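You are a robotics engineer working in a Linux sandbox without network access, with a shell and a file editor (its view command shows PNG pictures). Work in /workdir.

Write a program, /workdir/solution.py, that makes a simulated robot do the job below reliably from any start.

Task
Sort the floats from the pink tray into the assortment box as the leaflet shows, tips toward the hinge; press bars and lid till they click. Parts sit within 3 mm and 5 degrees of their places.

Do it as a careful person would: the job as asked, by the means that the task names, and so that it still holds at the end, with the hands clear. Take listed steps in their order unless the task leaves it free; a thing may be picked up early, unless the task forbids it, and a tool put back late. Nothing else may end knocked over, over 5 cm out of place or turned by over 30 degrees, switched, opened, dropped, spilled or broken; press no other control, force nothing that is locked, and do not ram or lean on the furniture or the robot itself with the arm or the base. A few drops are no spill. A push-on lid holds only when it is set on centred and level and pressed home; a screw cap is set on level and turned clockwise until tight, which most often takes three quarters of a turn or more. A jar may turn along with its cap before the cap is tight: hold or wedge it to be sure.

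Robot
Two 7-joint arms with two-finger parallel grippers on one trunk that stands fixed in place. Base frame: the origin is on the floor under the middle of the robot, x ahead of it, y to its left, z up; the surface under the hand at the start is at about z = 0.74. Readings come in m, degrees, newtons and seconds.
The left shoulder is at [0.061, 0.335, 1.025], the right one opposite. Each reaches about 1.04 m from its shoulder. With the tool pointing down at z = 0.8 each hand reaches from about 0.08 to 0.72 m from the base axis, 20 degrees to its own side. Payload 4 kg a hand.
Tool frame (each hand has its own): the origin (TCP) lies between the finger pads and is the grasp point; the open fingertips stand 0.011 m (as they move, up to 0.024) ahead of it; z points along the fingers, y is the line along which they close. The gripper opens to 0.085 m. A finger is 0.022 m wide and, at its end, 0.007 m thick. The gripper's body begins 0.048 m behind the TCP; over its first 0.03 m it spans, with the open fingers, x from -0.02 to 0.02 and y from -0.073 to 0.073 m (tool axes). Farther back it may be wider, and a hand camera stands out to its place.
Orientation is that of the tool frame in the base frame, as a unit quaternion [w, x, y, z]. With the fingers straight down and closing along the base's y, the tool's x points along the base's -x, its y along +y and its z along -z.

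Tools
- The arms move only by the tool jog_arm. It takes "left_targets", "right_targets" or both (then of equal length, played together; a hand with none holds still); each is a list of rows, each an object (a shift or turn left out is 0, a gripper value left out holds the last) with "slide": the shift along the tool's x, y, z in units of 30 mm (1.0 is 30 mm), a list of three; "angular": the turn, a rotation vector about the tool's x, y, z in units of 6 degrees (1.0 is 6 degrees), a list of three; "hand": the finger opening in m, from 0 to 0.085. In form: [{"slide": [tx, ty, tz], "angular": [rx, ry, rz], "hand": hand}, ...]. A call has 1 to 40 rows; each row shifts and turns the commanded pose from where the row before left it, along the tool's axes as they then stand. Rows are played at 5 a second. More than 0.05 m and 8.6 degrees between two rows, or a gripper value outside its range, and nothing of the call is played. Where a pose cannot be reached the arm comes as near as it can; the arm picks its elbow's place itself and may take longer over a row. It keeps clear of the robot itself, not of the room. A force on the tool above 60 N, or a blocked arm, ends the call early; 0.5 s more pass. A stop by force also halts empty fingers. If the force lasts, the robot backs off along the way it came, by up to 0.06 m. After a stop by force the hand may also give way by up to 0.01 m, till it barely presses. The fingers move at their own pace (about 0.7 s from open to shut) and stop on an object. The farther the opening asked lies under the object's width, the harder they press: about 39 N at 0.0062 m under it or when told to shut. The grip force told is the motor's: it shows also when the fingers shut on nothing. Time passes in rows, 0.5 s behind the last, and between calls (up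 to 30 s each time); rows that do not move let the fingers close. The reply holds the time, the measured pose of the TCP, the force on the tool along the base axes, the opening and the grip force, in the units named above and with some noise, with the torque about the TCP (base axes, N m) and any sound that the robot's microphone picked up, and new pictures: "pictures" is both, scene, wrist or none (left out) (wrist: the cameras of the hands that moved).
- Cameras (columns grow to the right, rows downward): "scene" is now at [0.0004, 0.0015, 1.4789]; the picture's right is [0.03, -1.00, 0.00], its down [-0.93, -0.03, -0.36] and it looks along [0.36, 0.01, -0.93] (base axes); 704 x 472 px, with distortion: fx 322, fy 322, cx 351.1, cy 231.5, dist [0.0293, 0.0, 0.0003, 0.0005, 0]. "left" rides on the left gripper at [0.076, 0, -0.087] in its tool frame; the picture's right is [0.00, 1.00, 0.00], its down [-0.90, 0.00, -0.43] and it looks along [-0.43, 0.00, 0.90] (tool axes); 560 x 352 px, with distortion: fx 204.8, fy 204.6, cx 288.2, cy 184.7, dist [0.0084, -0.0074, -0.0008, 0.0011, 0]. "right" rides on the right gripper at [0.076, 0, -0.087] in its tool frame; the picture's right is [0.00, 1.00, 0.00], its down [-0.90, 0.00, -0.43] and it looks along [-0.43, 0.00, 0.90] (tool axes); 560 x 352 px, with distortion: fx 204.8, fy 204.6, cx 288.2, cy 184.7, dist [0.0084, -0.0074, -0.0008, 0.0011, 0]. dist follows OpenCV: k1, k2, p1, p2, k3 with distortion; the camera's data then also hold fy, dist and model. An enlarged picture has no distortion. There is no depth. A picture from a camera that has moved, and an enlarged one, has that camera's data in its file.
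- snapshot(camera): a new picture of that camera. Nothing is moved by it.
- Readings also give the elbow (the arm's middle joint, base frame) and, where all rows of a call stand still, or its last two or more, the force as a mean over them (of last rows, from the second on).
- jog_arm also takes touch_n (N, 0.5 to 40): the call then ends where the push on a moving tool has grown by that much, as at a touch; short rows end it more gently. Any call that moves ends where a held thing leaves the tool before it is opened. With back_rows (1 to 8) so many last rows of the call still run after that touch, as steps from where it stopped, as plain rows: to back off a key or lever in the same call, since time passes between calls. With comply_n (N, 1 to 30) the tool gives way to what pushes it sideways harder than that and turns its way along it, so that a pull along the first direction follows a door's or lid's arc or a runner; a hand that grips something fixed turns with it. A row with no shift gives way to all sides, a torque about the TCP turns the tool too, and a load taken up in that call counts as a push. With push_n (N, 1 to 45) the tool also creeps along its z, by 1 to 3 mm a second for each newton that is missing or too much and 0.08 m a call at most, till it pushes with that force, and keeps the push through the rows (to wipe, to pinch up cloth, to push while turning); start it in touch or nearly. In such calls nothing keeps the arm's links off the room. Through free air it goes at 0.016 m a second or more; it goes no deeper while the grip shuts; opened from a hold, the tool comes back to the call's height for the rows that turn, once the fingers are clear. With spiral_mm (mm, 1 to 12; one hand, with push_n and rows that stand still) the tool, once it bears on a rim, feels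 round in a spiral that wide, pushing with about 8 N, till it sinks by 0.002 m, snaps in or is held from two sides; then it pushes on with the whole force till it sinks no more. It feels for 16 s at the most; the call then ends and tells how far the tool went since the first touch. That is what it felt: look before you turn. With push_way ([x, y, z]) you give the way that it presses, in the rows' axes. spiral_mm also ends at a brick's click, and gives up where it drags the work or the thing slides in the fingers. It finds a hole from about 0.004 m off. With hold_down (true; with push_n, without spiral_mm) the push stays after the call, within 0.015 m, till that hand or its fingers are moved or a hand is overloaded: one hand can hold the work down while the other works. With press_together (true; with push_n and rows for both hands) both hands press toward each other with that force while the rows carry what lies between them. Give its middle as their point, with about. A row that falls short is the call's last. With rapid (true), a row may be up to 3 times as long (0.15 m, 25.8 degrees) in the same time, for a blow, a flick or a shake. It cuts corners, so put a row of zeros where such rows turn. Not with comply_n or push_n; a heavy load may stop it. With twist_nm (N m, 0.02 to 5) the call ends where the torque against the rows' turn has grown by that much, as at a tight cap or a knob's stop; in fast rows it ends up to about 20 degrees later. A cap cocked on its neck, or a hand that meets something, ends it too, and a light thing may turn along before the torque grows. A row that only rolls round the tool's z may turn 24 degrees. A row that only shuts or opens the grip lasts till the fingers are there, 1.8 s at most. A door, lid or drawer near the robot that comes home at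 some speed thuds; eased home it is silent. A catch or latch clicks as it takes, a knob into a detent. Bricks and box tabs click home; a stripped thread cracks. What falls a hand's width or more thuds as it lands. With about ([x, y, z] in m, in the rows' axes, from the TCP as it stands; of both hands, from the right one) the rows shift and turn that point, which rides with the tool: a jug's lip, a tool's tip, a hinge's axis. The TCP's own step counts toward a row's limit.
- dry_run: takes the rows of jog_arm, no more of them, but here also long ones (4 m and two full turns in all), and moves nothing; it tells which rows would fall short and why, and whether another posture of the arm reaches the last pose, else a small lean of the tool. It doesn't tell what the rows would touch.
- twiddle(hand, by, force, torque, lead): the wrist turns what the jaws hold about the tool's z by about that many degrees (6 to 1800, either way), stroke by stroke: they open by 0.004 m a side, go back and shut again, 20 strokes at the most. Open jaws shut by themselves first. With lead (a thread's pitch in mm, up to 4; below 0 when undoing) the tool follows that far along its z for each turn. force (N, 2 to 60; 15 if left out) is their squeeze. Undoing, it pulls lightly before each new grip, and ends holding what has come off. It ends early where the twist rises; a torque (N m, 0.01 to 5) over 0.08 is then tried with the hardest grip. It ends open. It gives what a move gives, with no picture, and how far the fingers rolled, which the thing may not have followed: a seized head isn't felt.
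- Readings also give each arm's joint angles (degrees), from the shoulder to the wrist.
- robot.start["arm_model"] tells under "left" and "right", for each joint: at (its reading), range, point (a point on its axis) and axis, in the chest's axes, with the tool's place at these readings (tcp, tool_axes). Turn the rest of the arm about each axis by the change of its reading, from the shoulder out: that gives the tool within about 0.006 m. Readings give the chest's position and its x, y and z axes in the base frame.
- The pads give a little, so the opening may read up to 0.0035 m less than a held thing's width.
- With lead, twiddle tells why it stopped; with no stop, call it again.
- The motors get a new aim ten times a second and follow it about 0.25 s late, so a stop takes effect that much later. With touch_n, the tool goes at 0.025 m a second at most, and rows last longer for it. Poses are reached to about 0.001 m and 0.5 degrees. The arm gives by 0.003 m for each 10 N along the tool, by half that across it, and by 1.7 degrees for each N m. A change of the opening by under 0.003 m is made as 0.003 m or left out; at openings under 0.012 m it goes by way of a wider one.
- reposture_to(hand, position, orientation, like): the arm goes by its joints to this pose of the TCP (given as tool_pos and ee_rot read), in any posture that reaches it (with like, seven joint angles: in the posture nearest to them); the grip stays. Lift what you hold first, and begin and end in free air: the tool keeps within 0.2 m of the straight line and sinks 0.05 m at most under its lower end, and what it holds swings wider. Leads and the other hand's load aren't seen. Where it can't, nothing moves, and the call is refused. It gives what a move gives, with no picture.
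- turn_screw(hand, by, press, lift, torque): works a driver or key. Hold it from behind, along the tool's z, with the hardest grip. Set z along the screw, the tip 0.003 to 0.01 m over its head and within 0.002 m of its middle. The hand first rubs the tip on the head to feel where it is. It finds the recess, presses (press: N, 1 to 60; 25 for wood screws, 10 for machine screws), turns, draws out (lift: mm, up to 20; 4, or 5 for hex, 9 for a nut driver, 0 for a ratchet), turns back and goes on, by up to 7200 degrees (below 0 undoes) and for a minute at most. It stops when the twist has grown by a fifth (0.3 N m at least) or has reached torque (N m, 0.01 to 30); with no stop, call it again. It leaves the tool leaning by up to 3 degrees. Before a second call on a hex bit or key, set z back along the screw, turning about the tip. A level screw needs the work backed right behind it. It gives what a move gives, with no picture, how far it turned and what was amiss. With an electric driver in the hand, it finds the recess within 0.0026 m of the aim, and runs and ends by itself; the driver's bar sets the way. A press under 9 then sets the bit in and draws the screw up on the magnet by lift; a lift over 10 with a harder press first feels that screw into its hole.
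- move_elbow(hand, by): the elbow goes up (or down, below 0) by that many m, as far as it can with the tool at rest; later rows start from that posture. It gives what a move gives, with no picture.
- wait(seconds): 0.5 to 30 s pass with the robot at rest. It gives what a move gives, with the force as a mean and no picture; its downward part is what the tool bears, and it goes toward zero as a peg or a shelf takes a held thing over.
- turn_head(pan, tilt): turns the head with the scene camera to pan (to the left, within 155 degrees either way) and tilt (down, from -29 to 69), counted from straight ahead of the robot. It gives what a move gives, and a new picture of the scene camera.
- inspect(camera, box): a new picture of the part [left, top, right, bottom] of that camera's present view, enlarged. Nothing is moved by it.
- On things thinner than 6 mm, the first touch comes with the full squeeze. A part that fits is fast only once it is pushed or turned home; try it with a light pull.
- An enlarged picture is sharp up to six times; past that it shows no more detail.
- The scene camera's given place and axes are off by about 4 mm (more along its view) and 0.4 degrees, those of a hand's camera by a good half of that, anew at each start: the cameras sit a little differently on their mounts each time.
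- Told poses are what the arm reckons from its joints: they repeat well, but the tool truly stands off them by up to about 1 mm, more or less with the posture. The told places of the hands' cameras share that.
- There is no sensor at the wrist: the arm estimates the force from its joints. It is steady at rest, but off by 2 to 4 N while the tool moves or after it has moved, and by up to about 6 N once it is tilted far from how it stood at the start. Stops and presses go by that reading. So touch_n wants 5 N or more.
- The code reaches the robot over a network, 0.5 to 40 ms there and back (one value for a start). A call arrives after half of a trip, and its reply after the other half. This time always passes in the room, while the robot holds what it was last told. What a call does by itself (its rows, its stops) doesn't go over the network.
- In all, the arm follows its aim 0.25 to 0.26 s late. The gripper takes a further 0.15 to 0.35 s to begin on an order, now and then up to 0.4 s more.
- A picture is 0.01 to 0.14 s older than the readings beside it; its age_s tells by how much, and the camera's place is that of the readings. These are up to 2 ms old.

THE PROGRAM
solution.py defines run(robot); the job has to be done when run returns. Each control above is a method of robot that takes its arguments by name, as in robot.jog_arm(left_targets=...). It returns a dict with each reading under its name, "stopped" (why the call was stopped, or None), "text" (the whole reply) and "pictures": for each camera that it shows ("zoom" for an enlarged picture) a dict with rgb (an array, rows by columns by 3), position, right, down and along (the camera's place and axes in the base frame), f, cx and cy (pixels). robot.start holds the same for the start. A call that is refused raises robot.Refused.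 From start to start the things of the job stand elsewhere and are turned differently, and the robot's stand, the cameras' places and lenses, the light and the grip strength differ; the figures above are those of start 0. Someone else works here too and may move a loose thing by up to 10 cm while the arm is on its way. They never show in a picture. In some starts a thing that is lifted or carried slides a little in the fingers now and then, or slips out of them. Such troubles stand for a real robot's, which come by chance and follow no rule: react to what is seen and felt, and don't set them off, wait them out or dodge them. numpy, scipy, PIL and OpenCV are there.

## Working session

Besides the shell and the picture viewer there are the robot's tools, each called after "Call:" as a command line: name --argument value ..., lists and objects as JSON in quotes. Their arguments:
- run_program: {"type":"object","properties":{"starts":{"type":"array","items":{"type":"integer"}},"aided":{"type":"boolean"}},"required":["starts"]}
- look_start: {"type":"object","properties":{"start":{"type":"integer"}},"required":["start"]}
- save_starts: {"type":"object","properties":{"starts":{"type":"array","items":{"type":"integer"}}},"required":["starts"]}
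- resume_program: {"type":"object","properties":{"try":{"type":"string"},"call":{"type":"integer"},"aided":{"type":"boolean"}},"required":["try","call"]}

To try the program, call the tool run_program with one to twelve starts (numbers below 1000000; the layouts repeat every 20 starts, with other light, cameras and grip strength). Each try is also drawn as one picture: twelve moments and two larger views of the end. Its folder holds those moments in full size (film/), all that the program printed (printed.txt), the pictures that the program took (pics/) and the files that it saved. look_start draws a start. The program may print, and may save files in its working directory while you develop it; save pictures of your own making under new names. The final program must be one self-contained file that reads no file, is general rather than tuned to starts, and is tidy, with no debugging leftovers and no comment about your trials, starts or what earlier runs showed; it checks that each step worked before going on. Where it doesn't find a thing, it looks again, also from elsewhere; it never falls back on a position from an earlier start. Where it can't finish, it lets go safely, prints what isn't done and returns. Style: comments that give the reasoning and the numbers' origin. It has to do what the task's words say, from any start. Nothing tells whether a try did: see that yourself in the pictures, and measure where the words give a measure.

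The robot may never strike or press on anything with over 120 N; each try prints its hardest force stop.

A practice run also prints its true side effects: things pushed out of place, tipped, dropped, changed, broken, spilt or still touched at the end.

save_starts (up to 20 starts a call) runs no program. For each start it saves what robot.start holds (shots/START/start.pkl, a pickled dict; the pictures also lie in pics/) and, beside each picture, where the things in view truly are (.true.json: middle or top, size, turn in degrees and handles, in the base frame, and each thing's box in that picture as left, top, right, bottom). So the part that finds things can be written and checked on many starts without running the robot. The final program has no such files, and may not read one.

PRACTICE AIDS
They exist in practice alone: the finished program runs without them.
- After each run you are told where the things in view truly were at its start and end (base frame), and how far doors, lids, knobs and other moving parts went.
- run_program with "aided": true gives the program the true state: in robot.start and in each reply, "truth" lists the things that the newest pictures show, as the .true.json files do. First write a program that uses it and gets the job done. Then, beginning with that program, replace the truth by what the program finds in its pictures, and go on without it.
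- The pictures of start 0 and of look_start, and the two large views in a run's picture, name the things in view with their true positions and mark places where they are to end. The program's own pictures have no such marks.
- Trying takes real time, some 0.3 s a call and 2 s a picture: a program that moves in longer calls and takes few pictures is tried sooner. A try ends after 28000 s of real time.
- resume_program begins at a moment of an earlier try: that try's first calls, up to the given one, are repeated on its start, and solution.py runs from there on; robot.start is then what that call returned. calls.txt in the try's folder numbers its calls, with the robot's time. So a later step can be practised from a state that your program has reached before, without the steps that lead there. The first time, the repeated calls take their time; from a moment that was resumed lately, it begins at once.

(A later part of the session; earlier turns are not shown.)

```bash
cd /workdir && cat src/40_parts.py src/45_box.py
```

```text
# ---------------------------------------------------------------- the parts
# Sizes are measured on the parts. Each frame sits in the part's middle, x along it, z up.
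# A part's holds are (place along it in mm, turn of the hand about z), best first; its bite is how far
# the fingertips reach below its top; its squeeze is the opening asked for to hold it.

Thing = namedtuple("Thing", "part pose score")
PLAY = 0.2, 0.3, 0.1, 0.5, 1  # a held part's spread for fitting, apart from the slide along its length


def best(things):
    return max(things, key=lambda thing: thing.score)


class Block:
    """A cuboid part. One that stands the right way up has a twin, fallen, for when it lies on its side."""

    tilt, squeeze, turns, sure = 0, 0, (0, 180), 0.5

    def __init__(self, name, size, bite, holds, upright=True):
        self.name, self.half, self.bite = name, np.array(size) / 2 * MM, bite * MM
        self.holds = [(sign * along, turn) for along in holds for sign, turn in ((1, 0), (-1, 180))]
        self.surface = wall(corners(*self.half[:2]), (0, self.half[2]))
        # A fallen part is taken well off its middle, which leaves room for the other hand.
        spots = [sign * along for along in (38, 56, 74) if along < size[0] / 2 for sign in (1, -1)]
        self.fallen = upright and type(self)(name, (size[0], size[2], size[1]), 8, spots, False)

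    def silhouette(self, eye):
        """The outer outline seen from eye, without the edges that point at it."""
        edges, axes, half = [], np.eye(3), self.half
        for (a, b, c), i, j in product(((0, 1, 2), (1, 0, 2), (2, 0, 1)), (-1, 1), (-1, 1)):
            middle = i * half[b] * axes[b] + j * half[c] * axes[c]
            if (i * eye[b] > half[b]) != (j * eye[c] > half[c]) and abs(unit(eye - middle)[a]) < 0.9:
                edges.append(segment(middle - half[a] * axes[a], middle + half[a] * axes[a], i * axes[b] + j * axes[c]))
        return joined(edges)

    def outlines(self, measure, whole, eye, reach):
        """Sides and ends of its whole outline, or just of its top: a shaded face can't be told from a shadow."""
        edges = self.silhouette(eye) if whole else rectangle(self.half[2] * Z, *self.half[:2])
        lengthwise = np.abs(edges.along[:, 0]) > 0.5
        return [(edges[lengthwise], measure), (edges[~lengthwise], measure)]

    def fit(self, views, guess, spread):
        reaches = [reach for reach in (12, 6, 3, 1.5, 0.8) if reach <= 2 * max(spread[:3])]
        fits = [fit_outline(views, guess, partial(self.outlines, *style), spread, reaches) for style in self.styles]
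        return best(Thing(self, pose, self.rate(*shares)) for pose, shares in fits)


class Divider(Block):
    """A blue strip, notched in the middle to cross the other one."""

    styles = (blueness, True), (bright_blueness, False)

    def rate(self, sides, ends):
        return (3 * sides + ends) / 4

    def fit_held(self, view, expected):
        return self.fit([view], expected, (6, *PLAY))

    def find(self, view, centre, half):
        """Looks for blue streaks about as long as this divider, standing or lying."""
        plan = Plan(view, centre + 0.015 * Z, half, MM)
        mask = cv2.dilate(np.uint8(plan.maps["blue"] > 0.5), plan.disc(7 * MM))  # bridges the notch
        for points in plan.contours(mask, 100):
            axis = np.linalg.eigh(np.cov(points.T))[1][:, -1]
            if abs(np.ptp(points @ axis) / (2 * self.half[0]) - 1.08) < 0.15:
                rough = level((points.max(0) + points.min(0)) / 2, heading(axis))
                standing = self.fit([view], rough.moved(4 * MM * Z), (6, 6, 3, 0.1, 0.7, 3))
                lying = self.fallen.fit([view], rough.moved(-8 * MM * Z), (6, 6, 6, 4, 2, 3))
                yield best([standing, lying])

    def top_side(self, view, pose):
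        """Which way along y a fallen divider's top lies: only the long one has its notch there."""
        blue = blueness(view.sample(pose([[(0, side * y * MM, 0) for y in range(5, 12)] for side in (1, -1)])))
        return 1 if (blue[0].mean() < blue[1].mean()) == (self.name == LONG.name) else -1


class Bar(Block):
    """A white keeper bar with a 5.5 mm hole right through it near each end."""

    styles = (brightness, True), (sameness, True), (brightness, False)
    sure = 0.65
    holes = np.array([(-44, 0, 6), (44, 0, 6)]) * MM

    def outlines(self, measure, whole, eye, reach):
        rims = [(hole(centre, 2.75 * MM), brightness) for centre in self.holes if self.fallen and reach < 2]
        return super().outlines(measure, whole, eye, reach) + rims

    def rate(self, sides, ends, *holes):
        """Other white strips have such sides, but no such ends. It counts as fallen if few holes' edges show."""
        return np.sqrt(sides * (ends + 2 * np.mean(holes or 0.5)) / 3)

    def fit_held(self, view, expected):
        """Over the white posts only its holes tell how far it has slid, and they need a close guess."""
        return best(self.fit([view], expected @ Pose(slide * MM * X), (1.5, *PLAY)) for slide in range(-10, 11, 2))

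    def find(self, view, centre, half):
        """Looks for bright things wider than the box's thin rims and narrower than tub or leaflet."""
        plan = Plan(view, centre + 0.012 * Z, half, 1.5 * MM)
        grey = cv2.morphologyEx(plan.rgb.min(-1), cv2.MORPH_OPEN, plan.disc(7 * MM))
        ground = cv2.morphologyEx(grey, cv2.MORPH_OPEN, plan.disc(45 * MM))
        plan.maps["bar"] = ramp(grey - ground, 20, 60) * plan.maps["white"]
        pattern = [(x * MM, y * MM, "bar", weight) for y, weight in ((0, 1), (-3, 1), (3, 1), (-15, -0.7), (15, -0.7))
                   for x in (0, -12, 12, -24, 24, -36, 36, -42, 42, -47, 47)]
        pattern += [(s * x * MM, y * MM, "bar", -0.7) for x in (52, 56, 60, 66) for s in (-1, 1) for y in (-3, 0, 3)]
        for rough in plan.match(pattern, np.arange(0, 180, 3), 0.65, 0.02):
            bar = self.fit([view], rough, (6, 4, 4, 3, 4, 4))
            yield best([bar, self.fallen.fit([view], bar.pose, (1, 1, 1, 1, 1, 1))])

    def top_side(self, view, pose):
        return 1


class Float:
    """A kind of float: a turned body with coloured bands; its x points to the tip."""

    turns, sure = (0,), 0.58

    def __init__(self, name, profile, bands, belly, tilt):
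        s, r = np.array(profile, float).T
        self.name, self.belly, self.tilt = name, belly * MM, tilt
        self.radius, self.half = r.max() * MM, np.array([s[-1], r.max(), r.max()]) * MM
        # Held at the belly, a little below its widest line; 3 mm of squeeze give about 20 N.
        self.holds = [(belly, 180), (belly, 0)]
        self.bite, self.squeeze = self.radius + 3.5 * MM, 2 * self.radius - 3 * MM
        run = np.r_[0, np.cumsum(np.hypot(np.diff(s), np.diff(r)))]
        s, r = (np.interp(np.arange(0.4, run[-1], 0.9), run, a) for a in (s, r))
        self.s, self.r = s * MM, r * MM
        self.normal = unit(np.c_[-np.gradient(r), np.gradient(s)])
        self.colour = np.array([next(c for end, c in bands if v < end) for v in s])
        self.surface = np.concatenate([np.outer(self.s, X)[::4] + np.outer(self.r, way)[::4] for way in (-Y, Z, Y)])

    def skin(self, eye):
        """Points on the side that faces eye and just beyond its outline, with their colours and signs."""
        sight = unit(eye)
        facing = unit(sight * (0, 1, 1))
        cosine = -self.normal[:, 0] * sight[0] / (self.normal[:, 1] * (facing @ sight))
        limb, points, names, signs = np.arccos(np.clip(cosine, -1, 1)), [], [], []
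        for share, lift, sign in ((0.3, 0, 1), (1, -0.6 * MM, 1), (1, 0.7 * MM, -1), (1, 1.8 * MM, -0.5)):
            keep = np.abs(cosine) < 1 if share == 1 else cosine < 0.7
            for angle in (share * limb[:, None], -share * limb[:, None]):
                radial = np.cos(angle) * facing + np.sin(angle) * np.cross(X, facing)
                s, r = (np.c_[self.s, self.r] + lift * self.normal).T
                points.append((s[:, None] * X + r[:, None] * radial)[keep])
                names.append(self.colour[keep])
                signs.append(np.full(keep.sum(), sign))
        return np.concatenate(points), np.concatenate(names), np.concatenate(signs)

    def likeness(self, view, poses):
        """For each pose, how well the colours fit inside the outline and end at it: 1 at best."""
        points, names, signs = self.skin(poses[0].inv()(view.pose.p))
        maps = colours(view.sample(np.array([pose(points) for pose in poses])))
        # White and black also occur round a float, in the box and in shadows, so they count inside only.
        signs = np.where(np.isin(names, ("white", "black")), np.maximum(signs, 0), signs)
        return sum(maps[name] @ (signs * (names == name)) for name in set(names)) / (signs > 0).sum()

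    def fit(self, views, guess, spread):
        """Climbs from guess to the best likeness; spread as in fit_outline, but rolling changes nothing."""
        spread, random = np.multiply(spread, (1, 1, 1, 0, 1, 1)), np.random.default_rng(0)
        mean, scatter = np.zeros(6), np.eye(6)
        for _ in range(9):
            trials = np.r_[[mean], random.multivariate_normal(mean, scatter, 70)]
            poses = [nudged(guess, trial * spread) for trial in trials]
            scores = np.mean([self.likeness(view, poses) for view in views], 0)
            elite = trials[np.argsort(scores - 0.004 * (trials ** 2).sum(1))[-12:]]
            scatter = 0.7 * (elite - mean).T @ (elite - mean) / len(elite) + 0.15 * scatter
            mean = elite.mean(0)
        return Thing(self, nudged(guess, mean * spread), scores.max())

    def fit_held(self, view, expected):
        return self.fit([view], expected, (3, *PLAY))

    def lying(self, place, floor):
        """Its pose at rest on a floor of that height: on the belly, the tip a little raised."""
        belly = level(place(self.belly * X), place.yaw).at_height(floor + self.radius)
        return belly.turned(-self.tilt * Y) @ Pose(-self.belly * X)

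    def spot(self, plan):
        order = sorted(range(1, len(self.s) - 1, 3), key=lambda k: abs(self.s[k] - self.belly - 6 * MM))
        pattern = [(self.s[k], side * (share * self.r[k] + out), self.colour[k], weight)
                   for share, out, weight in ((0.55, 0, 1), (1.2, 2.5 * MM, -0.5)) for k in order for side in (-1, 1)
                   if weight > 0 or self.colour[k] in ("red", "yellow")]
        return plan.match(pattern, np.arange(0, 360, 6), 0.42, 0.012, 12)


# Profile as (place, radius) and bands as (end, colour) in mm; then the belly's place and the tilt at rest.
FLOATS = [
    Float("wooden float", [(-32.6, 0), (-31.5, 2.3), (-29, 3.7), (-22.5, 5.1), (-2.5, 7.3), (2.5, 7.6), (6.5, 7.3),
                           (10, 6), (13, 4.2), (15.3, 1.6), (31.6, 1.6), (32.6, 0)],
          [(-1, "tan"), (5.8, "yellow"), (17.5, "red"), (22.3, "yellow"), (99, "red")], 2.5, 4),
    Float("pink float", [(-32, 0), (-31, 2.3), (-27, 4.3), (-22, 5.6), (-18.5, 6.2), (7, 6.2), (11, 5.4), (14, 3.8),
                         (15.8, 1.6), (31, 1.6), (32, 0)],
          [(-18.7, "black"), (18.2, "red"), (22.2, "yellow"), (99, "red")], -4, 0),
    Float("lime float", [(-25.6, 0), (-24.5, 2.2), (-20, 4.6), (-15, 6), (-10, 6.6), (-5, 6.7), (0, 6.2), (5, 4.9),
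                         (8.5, 3), (10, 1.6), (24.6, 1.5), (25.6, 0)],
          [(-15, "white"), (10, "yellow"), (12.7, "white"), (18.7, "yellow"), (99, "red")], -6, 4),
    Float("orange float", [(-23.2, 0), (-22, 1.8), (-16, 5), (-11, 7), (-6, 8.2), (-2.5, 8.5), (2, 7.8), (6, 5.6),
                           (9, 1.6), (22.2, 1.6), (23.2, 0)],
          [(11.2, "red"), (14.5, "yellow"), (99, "red")], -2.5, 7),
]
# A divider is held beside its notch, with one end just beyond the camera, where it shows as a single edge.
# A bar is held no deeper than lets the fingertips pass over the floats.
LONG = Divider("long divider", (229, 3, 27), 12, (30, 60))
SHORT = Divider("short divider", (169, 3, 27), 12, (-16, 44))
BAR = Bar("keeper bar", (100, 12, 12), 6.7, (0, -15, 15, -30, 30))


def find_floats(view, centre, half):
    """The floats round centre. Of two fits that share much of their length only the better one counts."""
    plan, found = Plan(view, centre + 0.01 * Z, half, MM), []
    fits = [kind.fit([view], kind.lying(place, centre[2] + 3 * MM), (2, 1.5, 0, 0, 0, 4))
            for kind in FLOATS for place in kind.spot(plan)]

    def spine(thing):
        return thing.pose(thing.part.s[::4, None] * X)

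    for thing in sorted(fits, key=lambda fit: -fit.score):
        shared = [np.mean(norm(spine(thing)[:, None] - spine(other)).min(1) < 5 * MM) for other in found]
        if max(shared, default=0) < 0.35:
            found.append(thing)
    return found


def find_blocks(view, centre, half):
    return [thing for part in (LONG, SHORT, BAR) for thing in part.find(view, centre, half)]


# ---------------------------------------------------------------- box, tray and surroundings
# The box's frame lies in the middle of its floor, x along the hinge, y toward it.

FLOOR = TABLE + 2.8 * MM
BOX_HALF, RIM = np.array([117.5, 88]) * MM, 31.5 * MM
# The four sections in the order of FLOATS, as the leaflet and the printed labels have them.
SECTIONS = np.array([(-58.25, 43.25, 0), (58.25, 43.25, 0), (-58.25, -43.25, 0), (58.25, -43.25, 0)]) * MM
LABELS = SECTIONS + np.array([0, 34.3, 1.4]) * MM
LABEL_EDGES = [rectangle(centre, 25 * MM, 5.5 * MM, 5 * MM) for centre in LABELS]

# Where the parts belong, in the leaflet's order. Cradles lie 31 mm apart; a float's butt stays
# nearly 2 mm off the end stop, so that it can't come to rest on top of it.
Place = namedtuple("Place", "part pose")
CRADLES = [Place(kind, kind.lying(level((section[0] + x * MM, y * MM, 0), 90), 0))
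           for kind, section, y in zip(FLOATS, SECTIONS, (38.2, 37.8, -43.8, -43)) for x in (-31, 0, 31)]
KEEPERS = [Place(BAR, Pose(section + np.array([0, 17.8, 19]) * MM)) for section in SECTIONS]
PLACES = [Place(LONG, Pose(LONG.half[2] * Z)), Place(SHORT, level(SHORT.half[2] * Z, 90))] + CRADLES + KEEPERS

LID_LENGTH, LID_OPEN = 0.178, 135


def lid_pose(angle):
    """The lid in the box's frame; it reaches from the hinge along its -y."""
    return Pose((0, 90.5 * MM, 32 * MM), rot(-angle * X))


BOX_POINTS = np.concatenate([wall(corners(*BOX_HALF), np.linspace(0, RIM, 4))]
                            + [keeper.pose(pin * X + corners(2 * MM, 2 * MM, [MM]))
                               for keeper in KEEPERS for pin in Bar.holes])
LID_POINTS = lid_pose(LID_OPEN)(list(product(np.linspace(-0.119, 0.119, 35), np.linspace(-LID_LENGTH, 0, 26),
                                             (0, 7 * MM))))

TRAY_HALF, TRAY_RIM, TRAY_FLOOR = np.array([0.149, 0.135]), TABLE + 15 * MM, TABLE + 4 * MM


def spot_box(view, centre, half):
    """Rough poses of the box, from the pattern of its four coloured labels."""
    plan = Plan(view, centre + 4 * MM * Z, half, 2 * MM)
    plan.maps = {name: cv2.dilate(m, plan.disc(6 * MM)) for name, m in plan.maps.items()}
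    pattern = [(*(label[:2] + np.array([x, y]) * MM), colour, weight)
               for label, colour in zip(LABELS[[2, 0, 1, 3]], ("yellow", "tan", "red", "red"))
               for x, y, weight in [(x, y, 1) for x in (0, -11, 11, -23, 23) for y in (-4, 4)]
               + [(x, y, -1) for x, y in ((-33, 0), (33, 0), (-15, -14), (15, -14), (-15, 14), (15, 14))]]
    return [pose.at_height(FLOOR) for pose in plan.match(pattern, np.arange(0, 360, 2), 0.35, 0.02, 3)]


def fit_box(view, guess):
    """The box by its labels' edges. The score counts the labels that fit; hand or glare may hide some."""
    pose, shares = fit_outline([view], guess, lambda *_: [(edges, colourfulness) for edges in LABEL_EDGES],
                               (5, 5, 0.7, 0.2, 0.2, 2), (5, 2.5, 1.2, 1.2))
    return Thing(None, level(pose.p, pose.yaw).at_height(FLOOR), ramp(shares, 0.45, 0.9).sum())


def find_tray(view, centre, half):
    """The tray's pose at the height of its rim, with its y to the left, or None."""
    plan = Plan(view, centre + (TRAY_RIM - TABLE) * Z, half, 2 * MM)
    mask = cv2.morphologyEx(np.uint8(plan.maps["magenta"] > 0.3), cv2.MORPH_OPEN, plan.disc(6 * MM))
    for points in plan.contours(cv2.morphologyEx(mask, cv2.MORPH_CLOSE, plan.disc(0.02)), 350):
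        middle, size, angle = cv2.minAreaRect(np.float32(points[:, :2]))
        seen = level((*middle, TRAY_RIM), wrap(angle + 90 * (size[0] < size[1]), 180))
        # The lid may hide its right side, so the left one counts unless the picture ends there.
        side = Y if view.shows(seen((min(size) / 2 + 0.01) * Y)) else -Y
        return seen @ Pose((min(size) / 2 - TRAY_HALF[1]) * side)
    return None


def find_tall(view, centre, half):
    """The outlines of large pale things on the green table, as walls of the white tub's height."""
    plan = Plan(view, centre, half, 6 * MM)
    rgb = cv2.blur(plan.rgb, (3, 3)) + 1
    green, lit = 1 - rgb[..., 0] / rgb[..., 1], rgb[..., 1] > 50
    pale = lit & (green < np.percentile(green[lit], 80) / 2) & (np.ptp(rgb, axis=-1) < rgb.max(-1) / 4)
    mask = cv2.morphologyEx(np.uint8(pale), cv2.MORPH_OPEN, plan.disc(0.045))
    return [points + z * Z for points in plan.contours(mask, 20) for z in np.linspace(0, 0.1, 9)]


def within(frame, half, point):
    return bool(np.all(np.abs(frame.inv()(point)[:2]) < half))
```

```bash
cd /workdir && cat src/50_arm.py src/55_grasp.py
```

```text
# ---------------------------------------------------------------- arms

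class Trouble(Exception):
    """A step went wrong in a way that a fresh look and another attempt may mend."""


ROW_SHIFT, ROW_TURN, WIDE = 0.03, 6, 0.085
HOVER = 0.035  # fingertips this far above a part on the table clear the box's rim
# The hand camera's nominal place in the tool frame.
MOUNT = Pose(np.array([75.75, 0, -87]) * MM, rot([-19.99, -19.99, 88.36]))


class Arm:
    """One arm: absolute moves on top of jog_arm's relative rows, reach tests and its camera."""

    def __init__(self, robot, side):
        self.robot, self.side, self.reply = robot, side, robot.start
        model = robot.start["arm_model"][side]
        chest = Pose(robot.start["chest position"], np.array(robot.start["chest axes"]).T)
        self.zero, self.limits = np.array(model["at"]), np.array(model["range"])
        self.pivots, self.axes = chest(model["point"]), np.array(model["axis"]) @ chest.R.T
        self.home = chest @ Pose(model["tcp"], np.array(model["tool_axes"]).T)
        self.lens = View(robot.start["pictures"][side])
        self.mount, self.heard, self.stuck = MOUNT, "", False
        self.aim = self.pose  # the commanded pose, from which rows count
        # The part in the fingers, and its pose in the tool frame: as last measured, and as it was taken.
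        self.part = self.held = self.taken = None
        # Parked out to its side, the arm is clear of the scene camera's view and of the other arm. Nearer to
        # the shoulder the upper arm would stand upright, where it is free to swivel into odd postures.
        self.sign = 1 if side == "left" else -1
        self.parking = level((0.4, self.sign * 0.55, 1.06), -self.sign * 120) @ Pose(R=DOWN)

    def read(self, name):
        return np.array(self.reply[f"{self.side}_{name}"], float)

    @property
    def pose(self):
        return Pose(self.read("tool_pos"), Rotation.from_quat(np.roll(self.read("ee_rot"), -1)).as_matrix())

    @property
    def joints(self):
        return self.read("joint angles")

    @property
    def width(self):
        return float(self.read("width"))

    @property
    def clicked(self):
        return "click" in self.heard or "snap" in self.heard

    def forward(self, joints):
        """Tool pose and Jacobian at these joint readings."""
        link, pivots, axes = Pose(), [], []
        for pivot, axis, turn in zip(self.pivots, self.axes, joints - self.zero):
            pivots.append(link(pivot))
            axes.append(link.R @ axis)
            R = rot(axis * turn)
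            link = link @ Pose(pivot - R @ pivot, R)
        tool = link @ self.home
        return tool, np.vstack([np.cross(axes, tool.p - np.array(pivots)).T, np.array(axes).T])

    def posture(self, pose):
        """Joint angles that reach pose with the elbow straight up (third joint at 0), or None."""
        wrist = pose(self.home.inv()(self.pivots[5]))
        joints = np.array([heading(wrist - self.pivots[0]) * self.axes[0, 2], 40, 0, 80, 0, 60, 0.])
        tool, jacobian = self.forward(joints)
        turn = tool.R.T @ pose.R
        joints[6] = heading([turn[0, 0] + turn[1, 1], turn[1, 0] - turn[0, 1]]) * (jacobian[3:, 6] @ tool.R[:, 2])
        for _ in range(30):
            tool, jacobian = self.forward(joints)
            error = np.r_[pose.p - tool.p, np.radians(rotvec(pose.R @ tool.R.T))]
            if np.abs(error).max() < 0.5 * MM:
                return wrap(joints)
            jacobian[:, 2] = 0
            step = np.degrees(np.linalg.solve(jacobian.T @ jacobian + 1e-4 * np.eye(7), jacobian.T @ error))
            joints += step * min(1, 25 / np.abs(step).max())
        return None

    def reaches(self, *poses):
        """Whether all poses leave the joints 2 degrees to spare.

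        The last joint is left out: a small swing of the elbow bridges the 10 degrees it lacks of a turn.
        """
        low, high = self.limits[:6].T
        return all(joints is not None and np.all((low + 2 < joints[:6]) & (joints[:6] < high - 2))
                   for joints in map(self.posture, poses))

    def spin_to(self, start, goal):
        """The turn about the vertical from start to goal that keeps the last joint off its stops."""
        turn = goal.R @ start.R.T
        short = heading([turn[0, 0] + turn[1, 1], turn[1, 0] - turn[0, 1]])
        here, there = self.posture(start), self.posture(goal)
        if there is None:
            return short
        here = self.joints if here is None else here
        now = self.joints[6] + wrap(here[6] - self.joints[6])
        swing = (there[0] - here[0]) * self.axes[0, 2]
        sign = -np.sign(self.axes[6] @ self.home.R[:, 2])

        def cost(spin):
            guess = now + sign * (spin - swing)
            return max(abs(guess + wrap(there[6] - guess)), 182) + abs(spin) / 1000

        return min((short, short - 360, short + 360), key=cost)

    @staticmethod
    def line(start, goal, step=0.04, spin=None):
        """Poses on the way from start to goal, at most step and 7.5 degrees apart (a row allows 8.6)."""
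        spin = spin or 0
        rest = rotvec(start.R.T @ rot(-spin * Z) @ goal.R)
        count = int(max(norm(goal.p - start.p) / step, (abs(spin) + norm(rest)) / 7.5)) + 1
        return [Pose(start.p + t * (goal.p - start.p), rot(t * spin * Z) @ start.R @ rot(t * rest))
                for t in np.linspace(0, 1, count + 1)[1:]]

    def rebase(self):
        """Counts further rows from the measured pose. A turn within the arm's own accuracy is ignored."""
        turned = norm(rotvec(self.aim.R.T @ self.pose.R)) > 0.7
        self.aim = self.pose if turned else Pose(self.pose.p, self.aim.R)

    def jog(self, rows, **options):
        """Plays rows; returns whether a touch ended them. Any other stop, or a lost load, is trouble."""
        self.reply = self.robot.jog_arm(**{f"{self.side}_targets": rows}, **options)
        self.heard += str(self.reply.get("heard") or "")
        for row in rows:
            slide, angular = (np.array(row.get(key, 0 * X)) for key in ("slide", "angular"))
            self.aim = self.aim @ Pose(slide * ROW_SHIFT, rot(angular * ROW_TURN))
        if self.reply["stopped"] or norm(self.pose.p - self.aim.p) > 5 * MM:
            self.rebase()
        if self.part and self.width < self.part.squeeze + 0.7 * MM:
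            part, self.part = self.part, None
            raise Trouble(f"the {part.name} is not between the fingers")
        if self.reply["stopped"] and "touch_n" not in options:
            raise Trouble(f"the {self.side} arm was stopped: {self.reply['stopped']}")
        return bool(self.reply["stopped"])

    def follow(self, poses, opening=None, **options):
        """Plays the poses as rows; opening is one value or one for each."""
        for first in range(0, len(poses), 40):
            way = [self.aim] + poses[first:first + 40]
            steps = [a.inv() @ b for a, b in zip(way, way[1:])]
            rows = [{"slide": (s.p / ROW_SHIFT).tolist(), "angular": (rotvec(s.R) / ROW_TURN).tolist()} for s in steps]
            if opening is not None:
                for row, value in zip(rows, np.broadcast_to(opening, len(poses))[first:]):
                    row["hand"] = float(value)
            if self.jog(rows, **options):
                return True
        return False

    def settle(self, goal):
        """Lets the arm come to rest at goal, and then makes up for what is missing, as after a push."""
        for attempt in range(3):
            if norm(self.pose.p - goal.p) > 1.5 * MM:
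                if attempt:
                    self.rebase()
                self.follow(self.line(self.aim, goal) + [goal])
        if norm(self.pose.p - goal.p) > 3 * MM:
            self.stuck = True
            raise Trouble(f"the {self.side} arm does not reach {goal.p.round(2)}")

    def trim(self, goal):
        """Aims finely over goal. Sticking joints jump when they let go, so only half the miss is added."""
        for _ in range(2):
            miss = (self.pose.p - goal.p) * (1, 1, 0)
            if norm(miss) > 0.45 * MM:
                self.aim = self.aim.moved(miss / 2)
                self.follow([goal.at_height(self.aim.p[2])] * 2)

    def move(self, goal, step=0.04):
        self.follow(self.line(self.aim, goal, step))
        self.settle(goal)

    def feel(self, goal, step=2 * MM, force=6):
        """Moves toward goal until something is touched. Short rows keep the late stop gentle."""
        way = unit(goal.p - self.aim.p + 1e-9)
        touched = self.follow(self.line(self.aim, goal, step), touch_n=force)
        self.aim = self.aim.moved(way * ((self.pose.p - self.aim.p) @ way))  # such a call ends a little short
        return touched

    def straighten(self):
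        """Raises the elbow, which drifts sideways as the hand turns. A twisted arm starts afresh from parking."""
        if abs(self.joints[2]) > 30:
            with suppress(self.robot.Refused):
                self.reply = self.robot.move_elbow(hand=self.side, by=0.2)
        if abs(self.joints[2]) > 70 or self.stuck:
            self.stuck, clear = False, self.aim.backed(0.05)
            self.follow(self.line(self.aim, clear) + self.line(clear, clear.at_height(self.parking.p[2])))
            with suppress(self.robot.Refused):
                self.reply = self.robot.reposture_to(
                    hand=self.side, position=self.parking.p.tolist(), like=self.posture(self.parking).tolist(),
                    orientation=np.roll(Rotation.from_matrix(self.parking.R).as_quat(), 1).tolist())
            self.aim = self.pose

    def grip(self, opening):
        self.jog([{"hand": float(opening)}])

    def take(self, part, pose):
        """Shuts the fingers on the part at pose; they draw it to their middle."""
        self.grip(part.squeeze)
        self.part, self.heard = part, ""
        self.held = self.taken = self.pose.inv() @ pose
        self.held.p[1] = 0
        self.jog([{}])

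    def let_go(self):
        """Opens just enough to free the load, so that the fingers stay off its neighbours, and draws back."""
        self.part = None
        self.grip(min(self.width + 4 * MM, WIDE))
        self.move(self.aim.backed(HOVER), 8 * MM)

    def look(self, points):
        """An enlarged picture of the points by this hand's camera; its tool is the tool's pose then."""
        window = self.lens.window(points, self.pose @ self.mount)
        view = View(self.robot.inspect(camera=self.side, box=window)["pictures"]["zoom"])
        # The picture's axes are told more finely than the tool's quaternion.
        view.tool = Pose(self.pose.p, view.pose.R @ MOUNT.R.T)
        view.pose = view.tool @ self.mount
        return view

    def calibrate(self):
        """How well the wide open pads' outline (22 mm wide, 11 mm ahead) fits, and the camera's mount by it."""
        view = self.look(self.pose(corners(0.014, 0.056, (-0.03, 0.014))))
        edges = joined([segment(np.array(a) * MM + y * Y, np.array(b) * MM + y * Y, outward, 0.5 * MM)
                        for y in (-self.width / 2, self.width / 2)
                        for a, b, outward in (((-11, 0, -24), (-11, 0, 8), -X), ((-8, 0, 11), (8, 0, 11), Z))])
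        seen, [share] = fit_outline([view], view.tool, lambda *_: [(edges, darkness)],
                                  (3, 3, 3, 0.3, 0.3, 0.3), (5, 3, 1.5, 0.7, 0.4))
        return share, seen.inv() @ view.pose


# ---------------------------------------------------------------- the hand's shape, and grasps

def fingertip(opening):
    """How far the fingertips stand ahead of the TCP; they swing back as they open."""
    return np.interp(opening, (0.025, 0.04, 0.06, 0.075, 0.085), (0.024, 0.0224, 0.019, 0.015, 0.011))


def pointing_at(spot, opening=0):
    """The tool pose that has its fingertips on spot, fingers against spot's z."""
    return spot @ Pose(fingertip(opening) * Z, DOWN)


def clearance(tool, opening, points, load=None):
    """The least gaps from the points to the fingers (with the load's corners, if given) and to the rest.

    Each block (x from, to, |y| from, to, z of its front; mm) reaches back without end, so a pose that is
    clear can also be approached along the fingers.
    """
    w, tip = opening / 2 / MM, fingertip(opening) / MM
    fingers = [(-11, 11, w, w + 7.5, tip), (-7.5, 7.5, w, w + 13.5, tip - 7)]
    if load is not None:
        (x0, _, _), (x1, y1, z1) = load.min(0) / MM, load.max(0) / MM
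        fingers.append((x0, x1, -y1, y1, z1))
    body = [(-19, 19, -99, w + 26, tip - 40), (-19, 19, -99, min(w + 45, 73), -35), (-20, 20, -99, 68, -50),
            (-42, 42, -99, 42, -75), (-56, 102, -99, 18, -76), (-45, 82, -99, 48, -132)]
    x, y, z = tool.inv()(points).T / MM
    y = np.abs(y)
    return [min(np.max([x0 - x, x - x1, y0 - y, y - y1, z - z1], 0).min(initial=99)
                for x0, x1, y0, y1, z1 in blocks) * MM for blocks in (fingers, body)]


# tool is the tool's pose in the part's frame. A grasp that isn't firm serves only to move a part into the open.
Grasp = namedtuple("Grasp", "tool opening firm cost")
SNUG = 1.5 * MM  # the least gap between a pad and the part on the way down


def grasps(part):
    """Ways to take the part; the upright ones at its best hold, with room beside the pads, cost least."""
    _, side, height = part.half
    for (rank, (along, turn)), roll, pitch, gap in product(enumerate(part.holds), (0, 6, -6, 14, -14, 24, -24),
                                                           (0, 12, -12, 28, -28, 45, -45), (6 * MM, 2.5 * MM)):
        axes = Pose(along * MM * X, rot(part.tilt * Y) @ rot(roll * X) @ rot(pitch * Y) @ rot(turn * Z) @ DOWN)
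        # Leaning lowers a corner of a fingertip, which has to stay above what the part lies on.
        dip = np.abs(np.sin(np.radians([roll, pitch]))) @ (side + SNUG + 7 * MM, 10 * MM)
        depth = min(part.bite - height, height - 0.5 * MM - dip)
        firm = pitch == 0 and abs(roll) <= 6 if part in FLOATS else roll == 0 and abs(pitch) <= 12
        if depth > 2 * MM - height:
            cost = rank + abs(roll) / 2 + abs(pitch) / 3 + 3 * (gap < 6 * MM) + 15 * (not firm)
            yield Grasp(axes.backed(fingertip(2 * side) - depth), 2 * (side + gap), firm, cost)


# ---------------------------------------------------------------- what is where

class Bench:
    """All that has been seen on the table."""

    def __init__(self):
        self.box = self.tray = None
        self.lid_open = True
        self.tall, self.loose, self.done = [], [], []
        self.vacated = []  # parts as they lay before they were taken: free spots with room for the hand
        self.snags = []  # where the fingertips were when a grasp failed

    def fixtures(self):
        """Points of the box, its lid and the parts in place."""
        if self.box is None:
            return np.zeros((0, 3))
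        placed = [place.pose(place.part.surface) for place in self.done]
        return self.box(np.concatenate([BOX_POINTS] + [LID_POINTS] * self.lid_open + placed))

    def obstacles(self, but=None):
        loose = [thing.pose(thing.part.surface) for thing in self.loose if thing is not but]
        tray = [self.tray(wall(corners(*TRAY_HALF - inset), [0])) for inset in (0, 8 * MM) if self.tray]
        return np.concatenate([self.fixtures()] + self.tall + loose + tray)

    def ground(self, point):
        """The height of what lies under point."""
        if within(self.box, BOX_HALF, point):
            return FLOOR
        return TRAY_FLOOR if self.tray and within(self.tray, TRAY_HALF, point) else TABLE

    def note(self, things, centre, radius):
        """Takes in fresh sightings, which replace all older ones within radius; returns the loose ones."""
        def among(thing, others):
            return any(thing.part.name == part.name and norm(thing.pose.p - pose.p) < 0.011 for part, pose, _ in others)

        fresh, placed = [], [Thing(place.part, self.box @ place.pose, 1) for place in self.done]
        for thing in sorted(things, key=lambda thing: -thing.score):
            if thing.score > thing.part.sure and not among(thing, placed + fresh):
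                fresh.append(thing)
        self.loose = fresh + [old for old in self.loose
                              if norm((old.pose.p - centre)[:2]) > radius and not among(old, fresh)]
        return fresh

    def plan_grasp(self, arm, thing):
        """The cheapest grasp within reach, or None. A finger may graze a neighbour, at a cost."""
        points, options = self.obstacles(but=thing), []
        points = points[norm(points - thing.pose.p) < 0.2]
        for grasp in sorted(grasps(thing.part), key=lambda grasp: grasp.cost):
            if options and min(option.cost for option in options) <= grasp.cost:
                break
            tool = thing.pose @ grasp.tool
            fingers, body = clearance(tool, grasp.opening, points)
            failed = sum(norm(tool(fingertip(0) * Z) - snag) < 0.01 for snag in self.snags)
            cost = grasp.cost + 8 * max(0, 1 - fingers / MM) + 10 * failed
            if body > 4 * MM and all(cost < option.cost for option in options) and arm.reaches(tool, tool.backed(HOVER)):
                options.append(grasp._replace(cost=cost))
        return options[-1] if options else None

    def plan_rest(self, arm):
        """Where to lay the held part down: the roomiest level spot that one of its sort was taken from."""
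        part, points = arm.part, self.obstacles()
        spots = [(level(old.pose.p + (part.half - old.part.half) * Z, old.pose.yaw + turn).turned(-part.tilt * Y),
                  abs(old.pose.R[2, 0] - np.sin(np.radians(old.part.tilt))))
                 for old in self.vacated if type(old.part) is type(part) for turn in (0, 180)]
        # Failing that, the bare table beyond the board on the right.
        spare = level((self.box.p[0], self.box.p[1] - 0.48, TABLE + part.half[2]), 0)

        def cost(option):
            spot, slope = option
            tool = spot @ arm.taken.inv()
            room = min(0.01, *clearance(tool, arm.width, points, arm.taken(part.surface)))
            return 2 * (not arm.reaches(tool)) - 100 * room + 5 * slope + abs(wrap(tool.yaw - arm.pose.yaw)) / 1000

        return min(spots + [(spare, 0.15)], key=cost)[0]

    def plan_seat(self, arm, place):
        """The held part's pose in the box: the way round that keeps the hand clear and shows it the labels."""
        def cost(seat):
            tool = self.box @ seat @ arm.held.inv()
            cramped = min(clearance(tool, arm.width + 4 * MM, self.fixtures())) < 0
            return norm((tool @ MOUNT).p - self.box(-0.04 * Y)) + cramped + 2 * (not arm.reaches(tool))

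        return min((place.pose.turned(turn * Z) for turn in place.part.turns), key=cost)
```

```bash
cd /workdir && sed -n 1,330p src/60_job.py
```

```text
# ---------------------------------------------------------------- getting about and looking

class Worker:
    """Both arms and the head: moves that keep clear of the bench, and the looks that fill it in."""

    def __init__(self, robot):
        self.robot, self.bench = robot, Bench()
        self.arms = self.left, self.right = Arm(robot, "left"), Arm(robot, "right")
        self.arm = self.right  # the one at work; the other is parked
        self.skew = np.zeros(3)  # from where the scene camera shows things to where the hands find them

    def other(self, arm):
        return self.right if arm is self.left else self.left

    def arm_for(self, part, point):
        """Floats are the left arm's and blocks the right one's, unless they lie beyond the box."""
        divide = self.bench.box.p[1] + (-0.13 if part in FLOATS else 0.13)
        return self.left if point[1] > divide else self.right

    def travel(self, arm, goal, opening=None):
        """Draws back along the fingers, crosses at the lowest clear height and goes in along the fingers."""
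        arm.straighten()
        width = max(arm.width, opening or 0)
        load = corners(0.011, width / 2, [0.024])
        if arm.part:
            load = np.r_[load, arm.held(corners(*arm.part.half[:2], (-arm.part.half[2], arm.part.half[2])))]
        points = self.bench.obstacles()
        lowest = TABLE + 0.05 + load[:, 2].max() if self.bench.box else TABLE + 0.25
        for height in np.linspace(lowest, TABLE + 0.25, 10):
            start, end = (pose.backed(max(0, pose.p[2] / pose.R[2, 2] - height / pose.R[2, 2]))
                          for pose in (arm.aim, goal))
            spin = arm.spin_to(start, end)
            near = points[points[:, 2] > height - 0.08]
            if all(min(clearance(pose, width, near, load)) > 8 * MM for pose in arm.line(start, end, 0.015, spin)):
                break
        if norm(start.p - arm.aim.p) > 2 * MM:
            arm.follow(arm.line(arm.aim, start, 0.03))
        # The doubled row keeps the lagging arm from cutting the corner.
        arm.follow(arm.line(arm.aim, end, spin=spin) + [end] + arm.line(end, goal, 0.025), opening)
        arm.settle(goal)
        if opening is not None and abs(arm.width - opening) > 1.5 * MM:
            arm.grip(opening)

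    def park(self, arm):
        if norm(arm.pose.p - arm.parking.p) > 0.01:
            self.travel(arm, arm.parking)

    def go(self, arm, goal, opening=None):
        self.park(self.other(arm))
        self.arm = arm
        self.travel(arm, goal, opening)

    def peer(self, arm, target, half, height):
        """A view of the patch round target, by the hand from about that height; target's x is the camera's side."""
        points = self.bench.obstacles()
        for rise, lean, turn in product((0, 0.05, 0.1), (0, -20, 20), (0, 180, 90, -90)):
            # The picture ends 15 degrees ahead of the camera, and the fingers begin 29 degrees behind it.
            front, rear = np.tan(np.radians([15, 29])) * (height + rise - MOUNT.p[2]) - half[turn % 180 > 0]
            ahead = max(-front, rear) - MOUNT.p[0]
            pose = level(target.p, target.yaw + turn).turned(lean * Y) @ Pose((ahead, 0, height + rise), DOWN)
            if min(clearance(pose, arm.width, points)) > 0.012 and arm.reaches(pose):
                self.go(arm, pose)
                return arm.look(target(corners(*half)))
        raise Trouble(f"no hand can look at {target.p.round(2)}")

    def calibrate(self, arm):
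        """Measures the camera's mount at the parking place, turning the hand till the background suits."""
        results = []
        for turn in (0, 40, 80, 120):
            self.travel(arm, arm.parking.turned(-arm.sign * turn * Z), WIDE)
            results.append(arm.calibrate())
            if results[-1][0] > 0.95:
                break
        share, mount = max(results, key=lambda result: result[0])
        if share > 0.75:
            arm.mount = mount

    def overviews(self):
        """Views of the whole table, each with the patch it shows: three by the head, then by the hands."""
        for arm in self.arms:
            self.park(arm)
        scene, views = View(self.robot.turn_head(pan=0, tilt=60)["pictures"]["scene"]), []
        for y in (0.04, 0.38, -0.3):
            centre, half = np.array([0.49, y, TABLE]), (0.3, 0.29)
            window = scene.window(centre + corners(*half), scene.pose)
            view = View(self.robot.inspect(camera="scene", box=window)["pictures"]["zoom"])
            view.pose = view.pose.moved(self.skew)
            views.append((view, centre, half))
        yield views
        for y, x in product((0.04, 0.26, 0.48, -0.18, -0.4), (0.38, 0.6)):
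            centre, half = np.array([x, y, TABLE]), (0.19, 0.19)
            yield [(self.peer(self.left if y > 0 else self.right, Pose(centre), half, 0.3), centre, half)]

    def find_box(self):
        """Finds the box, and with it the tray, the tub and the loose dividers and bars."""
        bench = self.bench
        for views in self.overviews():
            boxes = [fit_box(patch[0], rough) for patch in views for rough in spot_box(*patch)]
            if boxes and best(boxes).score > 1.5:
                break
        else:
            raise Trouble("the box is nowhere to be seen")
        bench.box = rough = best(boxes).pose
        self.view_box(self.right, search=False)
        shift = bench.box.p - rough.p
        self.skew = self.skew + shift
        for view, centre, half in views:
            view.pose = view.pose.moved(shift)
            bench.tray = find_tray(view, centre, half) or bench.tray
            bench.note(find_blocks(view, centre, half), centre, 0)
        # The tub stands behind the parts on the right; the box and the floor are pale too, so they are left out.
        bench.tall = find_tall(views[-1][0], bench.box.at_height(TABLE).p + (0.25, -0.36, 0), (0.2, 0.2))

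    def view_box(self, arm, x=0, search=True):
        """Measures the box from over its front half at x, where neither fingers nor dividers hide anything."""
        bench = self.bench
        for height in (0.13, 0.25):
            self.go(arm, bench.box @ level((x, 0.05, height + 0.1 * (arm.part in (LONG, SHORT))), -90) @ Pose(R=DOWN))
            view = arm.look(bench.box(corners(height, 0.75 * height)))
            found = fit_box(view, bench.box)
            if found.score < 1.9:
                roughs = spot_box(view, bench.box.at_height(TABLE).p, (0.25, 0.25))
                found = best([found] + [fit_box(view, rough) for rough in roughs])
            if found.score > 1.5:
                bench.box = found.pose
                return view
        if not search:
            raise Trouble("the box is not where it seemed to be")
        self.find_box()
        return self.view_box(arm, x, search=False)

    def view_tray(self):
        """Measures the tray from its side away from the box, looking under the lid; returns the floats seen."""
        bench, overviews = self.bench, self.overviews()
        for _ in range(14):
            if bench.tray:
                centre, half = bench.tray.at_height(TABLE).p, (0.17, 0.17)
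                view = self.peer(self.left, level(centre, 90), half, 0.27)
                bench.tray = find_tray(view, centre, (0.3, 0.3))
                if bench.tray and norm((bench.tray.p - centre)[:2]) < 0.025:
                    return bench.note(find_floats(view, centre, half), centre, 0.16)
            else:
                bench.tray = next(filter(None, (find_tray(*patch) for patch in next(overviews, []))), None)
        raise Trouble("the tray is nowhere to be seen")


# ---------------------------------------------------------------- the job

# Offsets in the box's frame that are tried in turn where a part catches; the notches have 1 mm of play.
OFFSETS = [size * MM * way for size in (0.7, 1.4) for way in (-Y, X, -X, Y)]


class Job(Worker):
    """The leaflet's steps, each with its check and another attempt if that fails."""

    def __init__(self, robot):
        super().__init__(robot)
        self.tries = Counter()
        self.tray_home = None

    def work(self):
        for arm in self.arms:
            self.persist(self.calibrate, arm)
        self.persist(self.find_box)
        while todo := [place for place in PLACES if place not in self.bench.done]:
            self.persist(self.install, todo[0])
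        self.persist(self.close_lid)
        self.persist(self.return_tray)

    def persist(self, step, *arguments):
        """Repeats a step until it works; each step has so many attempts over the whole job."""
        while self.tries[step, arguments] < 8:
            self.tries[step, arguments] += 1
            try:
                return step(*arguments)
            except (Trouble, self.robot.Refused) as trouble:
                print(f"Trying again: {trouble}.")
        raise Trouble("a step keeps failing")

    def finish(self):
        """Puts back whatever is still held, clears the hands and tells what isn't done."""
        for arm in (self.arm, self.other(self.arm)):
            try:
                if arm.part:
                    self.put_back(arm)
                self.park(arm)
            except (Trouble, self.robot.Refused) as trouble:
                print(f"The {arm.side} hand could not be cleared: {trouble}.")
        left = [place.part.name for place in PLACES if place not in self.bench.done] + ["lid"] * self.bench.lid_open
        print("Not done: " + ", ".join(left) if left else "The box is filled and shut.")

    # ---- the tray

    def clear_tray(self):
        """Draws the tray out from under or beside the open lid until the hand has room over every float."""
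        bench = self.bench
        for _ in range(3):
            floats = [thing for thing in self.view_tray() if within(bench.tray, TRAY_HALF, thing.pose.p)]
            self.tray_home = self.tray_home or bench.tray
            away = bench.tray.R[:, 1] * np.sign(bench.tray.R[:, 1] @ (bench.tray.p - bench.box.p))
            hands, lid = [thing.pose @ next(grasps(thing.part)).tool for thing in floats], bench.box(LID_POINTS)
            # Beyond 0.17 m from its first place the tray would overhang the table's edge.
            room, shift = 0.17 - (bench.tray.p - self.tray_home.p) @ away, 0
            while shift < room - 0.02 and any(min(clearance(hand.moved(shift * away), 0.03, lid)) < 0 for hand in hands):
                shift += 0.01
            if shift == 0:
                return
            self.draw_tray((shift + 0.02) * away)

    def draw_tray(self, shift):
        """Draws the tray sideways with the spread fingers just inside its leading wall."""
        bench, opening = self.bench, 0.075
        ahead = level(bench.tray.p, heading(shift)).at_height(TRAY_FLOOR + 3 * MM)
        points = bench.obstacles()
        spots = [pointing_at(ahead @ level((0.107, y, 0), turn), opening)
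                 for y in (0, 0.012, -0.012, 0.024, -0.024) for turn in (0, 180)]
        tool = max(spots, key=lambda spot: min(4 * MM, *clearance(spot, opening, points)))
        self.go(self.left, tool.backed(HOVER), opening)
        self.left.feel(tool, 3 * MM)
        if self.left.pose.p[2] < tool.p[2] + 4 * MM:
            self.left.feel(self.left.aim.moved(shift), 5 * MM, 15)
            bench.tray = bench.tray.moved((self.left.pose.p - tool.p) * (1, 1, 0))
        self.left.move(self.left.aim.moved(0.05 * Z - 4 * MM * unit(shift)), 0.01)

    def return_tray(self):
        """Draws the tray back to its first place, or as near as it goes without touching the box."""
        bench = self.bench
        if norm(bench.tray.p - self.tray_home.p) < 0.015:
            return
        for _ in range(3):
            self.view_tray()
            axis = bench.tray.R[:, 1]
            shift = axis * ((self.tray_home.p - bench.tray.p) @ axis)
            rim = bench.box(wall(corners(*BOX_HALF), [0]))
            while norm(shift) > 0.01 and any(within(bench.tray.moved(shift), TRAY_HALF + 0.012, p) for p in rim):
                shift -= 4 * MM * unit(shift)
            if norm(shift) < 0.015:
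                return
            self.draw_tray(shift)
        raise Trouble("the tray is not back in its place")

    # ---- fetching a part

    def searches(self, part):
        """Ever wider looks for a part; after each the bench knows more."""
        bench = self.bench
        yield
        if part in FLOATS:
            self.clear_tray()
            yield
        for views in self.overviews():
            for view, centre, half in views:
                bench.note((find_floats if part in FLOATS else find_blocks)(view, centre, half), centre, 0)
            yield

    def locate(self, place):
        """A loose part for this place as seen from near by: the arm over it, the sighting and the view."""
        bench, part = self.bench, place.part

        def effort(thing):
            """Strays in the box come first, since they are in the way; then the easiest to take."""
            if within(bench.box, BOX_HALF, thing.pose.p):
                return 0, norm(thing.pose.p - bench.box(place.pose.p))
            grasp = bench.plan_grasp(self.arm_for(part, thing.pose.p), thing)
            return 1, (grasp.cost if grasp else 99) - 10 * thing.score

        for _ in self.searches(part):
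            while known := [thing for thing in bench.loose if thing.part.name == part.name]:
                rough = min(known, key=effort)
                bench.loose.remove(rough)
                arm, length = self.arm_for(part, rough.pose.p), part.half[0] + 0.04
                # From its side its height and slope show; of the two sides, the one that turns the wrist less.
                outward = heading(rough.pose.p - arm.pivots[0])
                across = outward + wrap(rough.pose.yaw + 90 - outward, 180)
                view = self.peer(arm, level(rough.pose.p, across), (0.045, length), 0.13)
                centre, half = rough.pose.at_height(TABLE).p, (length + 0.03,) * 2
                seen = bench.note((find_floats if part in FLOATS else find_blocks)(view, centre, half), centre, 0.025)
                if seen := [thing for thing in seen if thing.part.name == part.name]:
                    return arm, min(seen, key=lambda thing: norm(thing.pose.p - centre)), view
        raise Trouble(f"no loose {part.name} is to be seen")

    def pick(self, place):
        """Grips a loose part for this place where it lies; returns the arm, the sighting and the grasp."""
        bench = self.bench
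        arm, thing, far = self.locate(place)
        part, grasp = thing.part, bench.plan_grasp(arm, thing)
        if grasp is None:
            if part in FLOATS:
                self.clear_tray()
            raise Trouble(f"there is no room to take the {part.name}")
        self.go(arm, (thing.pose @ grasp.tool).backed(HOVER), grasp.opening)
        bench.loose.remove(thing)
        # A second look tells that it is still there and, together with the first, how high it lies.
        near = arm.look(thing.pose(corners(part.half[0] + 0.012, 0.025, (-part.half[2], part.half[2]))))
        pose = part.fit([far, near], thing.pose, (2, 2, 5 if part in FLOATS else 2, 0.2, 3, 3)).pose
        if part in FLOATS:
            resting = part.lying(pose, bench.ground(pose.p))
            if abs(resting.p[2] - pose.p[2]) < 3.5 * MM:
                pose = resting
        thing = part.fit([near], pose, (0.5, 1, 0, 0, 0, 1))
        if thing.score < 0.9 * part.sure:
            raise Trouble(f"the {part.name} is no longer where it was")
        thing = thing._replace(pose=thing.pose.unrolled())
        tool = thing.pose @ grasp.tool
        if arm.feel(tool, 3 * MM):
            # A fingertip stands on something beside the part; closer in it may get past.
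            arm.follow([arm.aim.backed(2 * MM)])
            arm.grip(2 * (part.half[1] + SNUG))
            if arm.feel(tool, 1.5 * MM):
                arm.follow([arm.aim.backed(0.5 * MM)])
        try:
            arm.take(part, thing.pose)
        except Trouble:
            bench.snags.append(tool(fingertip(0) * Z))
            bench.loose.append(thing)
            arm.let_go()
            raise
        return arm, thing, grasp

    def put_back(self, arm):
        """Lays the held part down in the open, where it can be taken well."""
        spot = self.bench.plan_rest(arm)
        tool = spot @ arm.taken.inv()
        self.go(arm, tool.moved(HOVER * Z))
        if not self.feel_down(arm, tool) and arm.part in (LONG, SHORT):
            raise Trouble(f"the {arm.part.name} does not go back into its rack")
        self.bench.loose.append(Thing(arm.part, spot, 1))
        arm.let_go()
```

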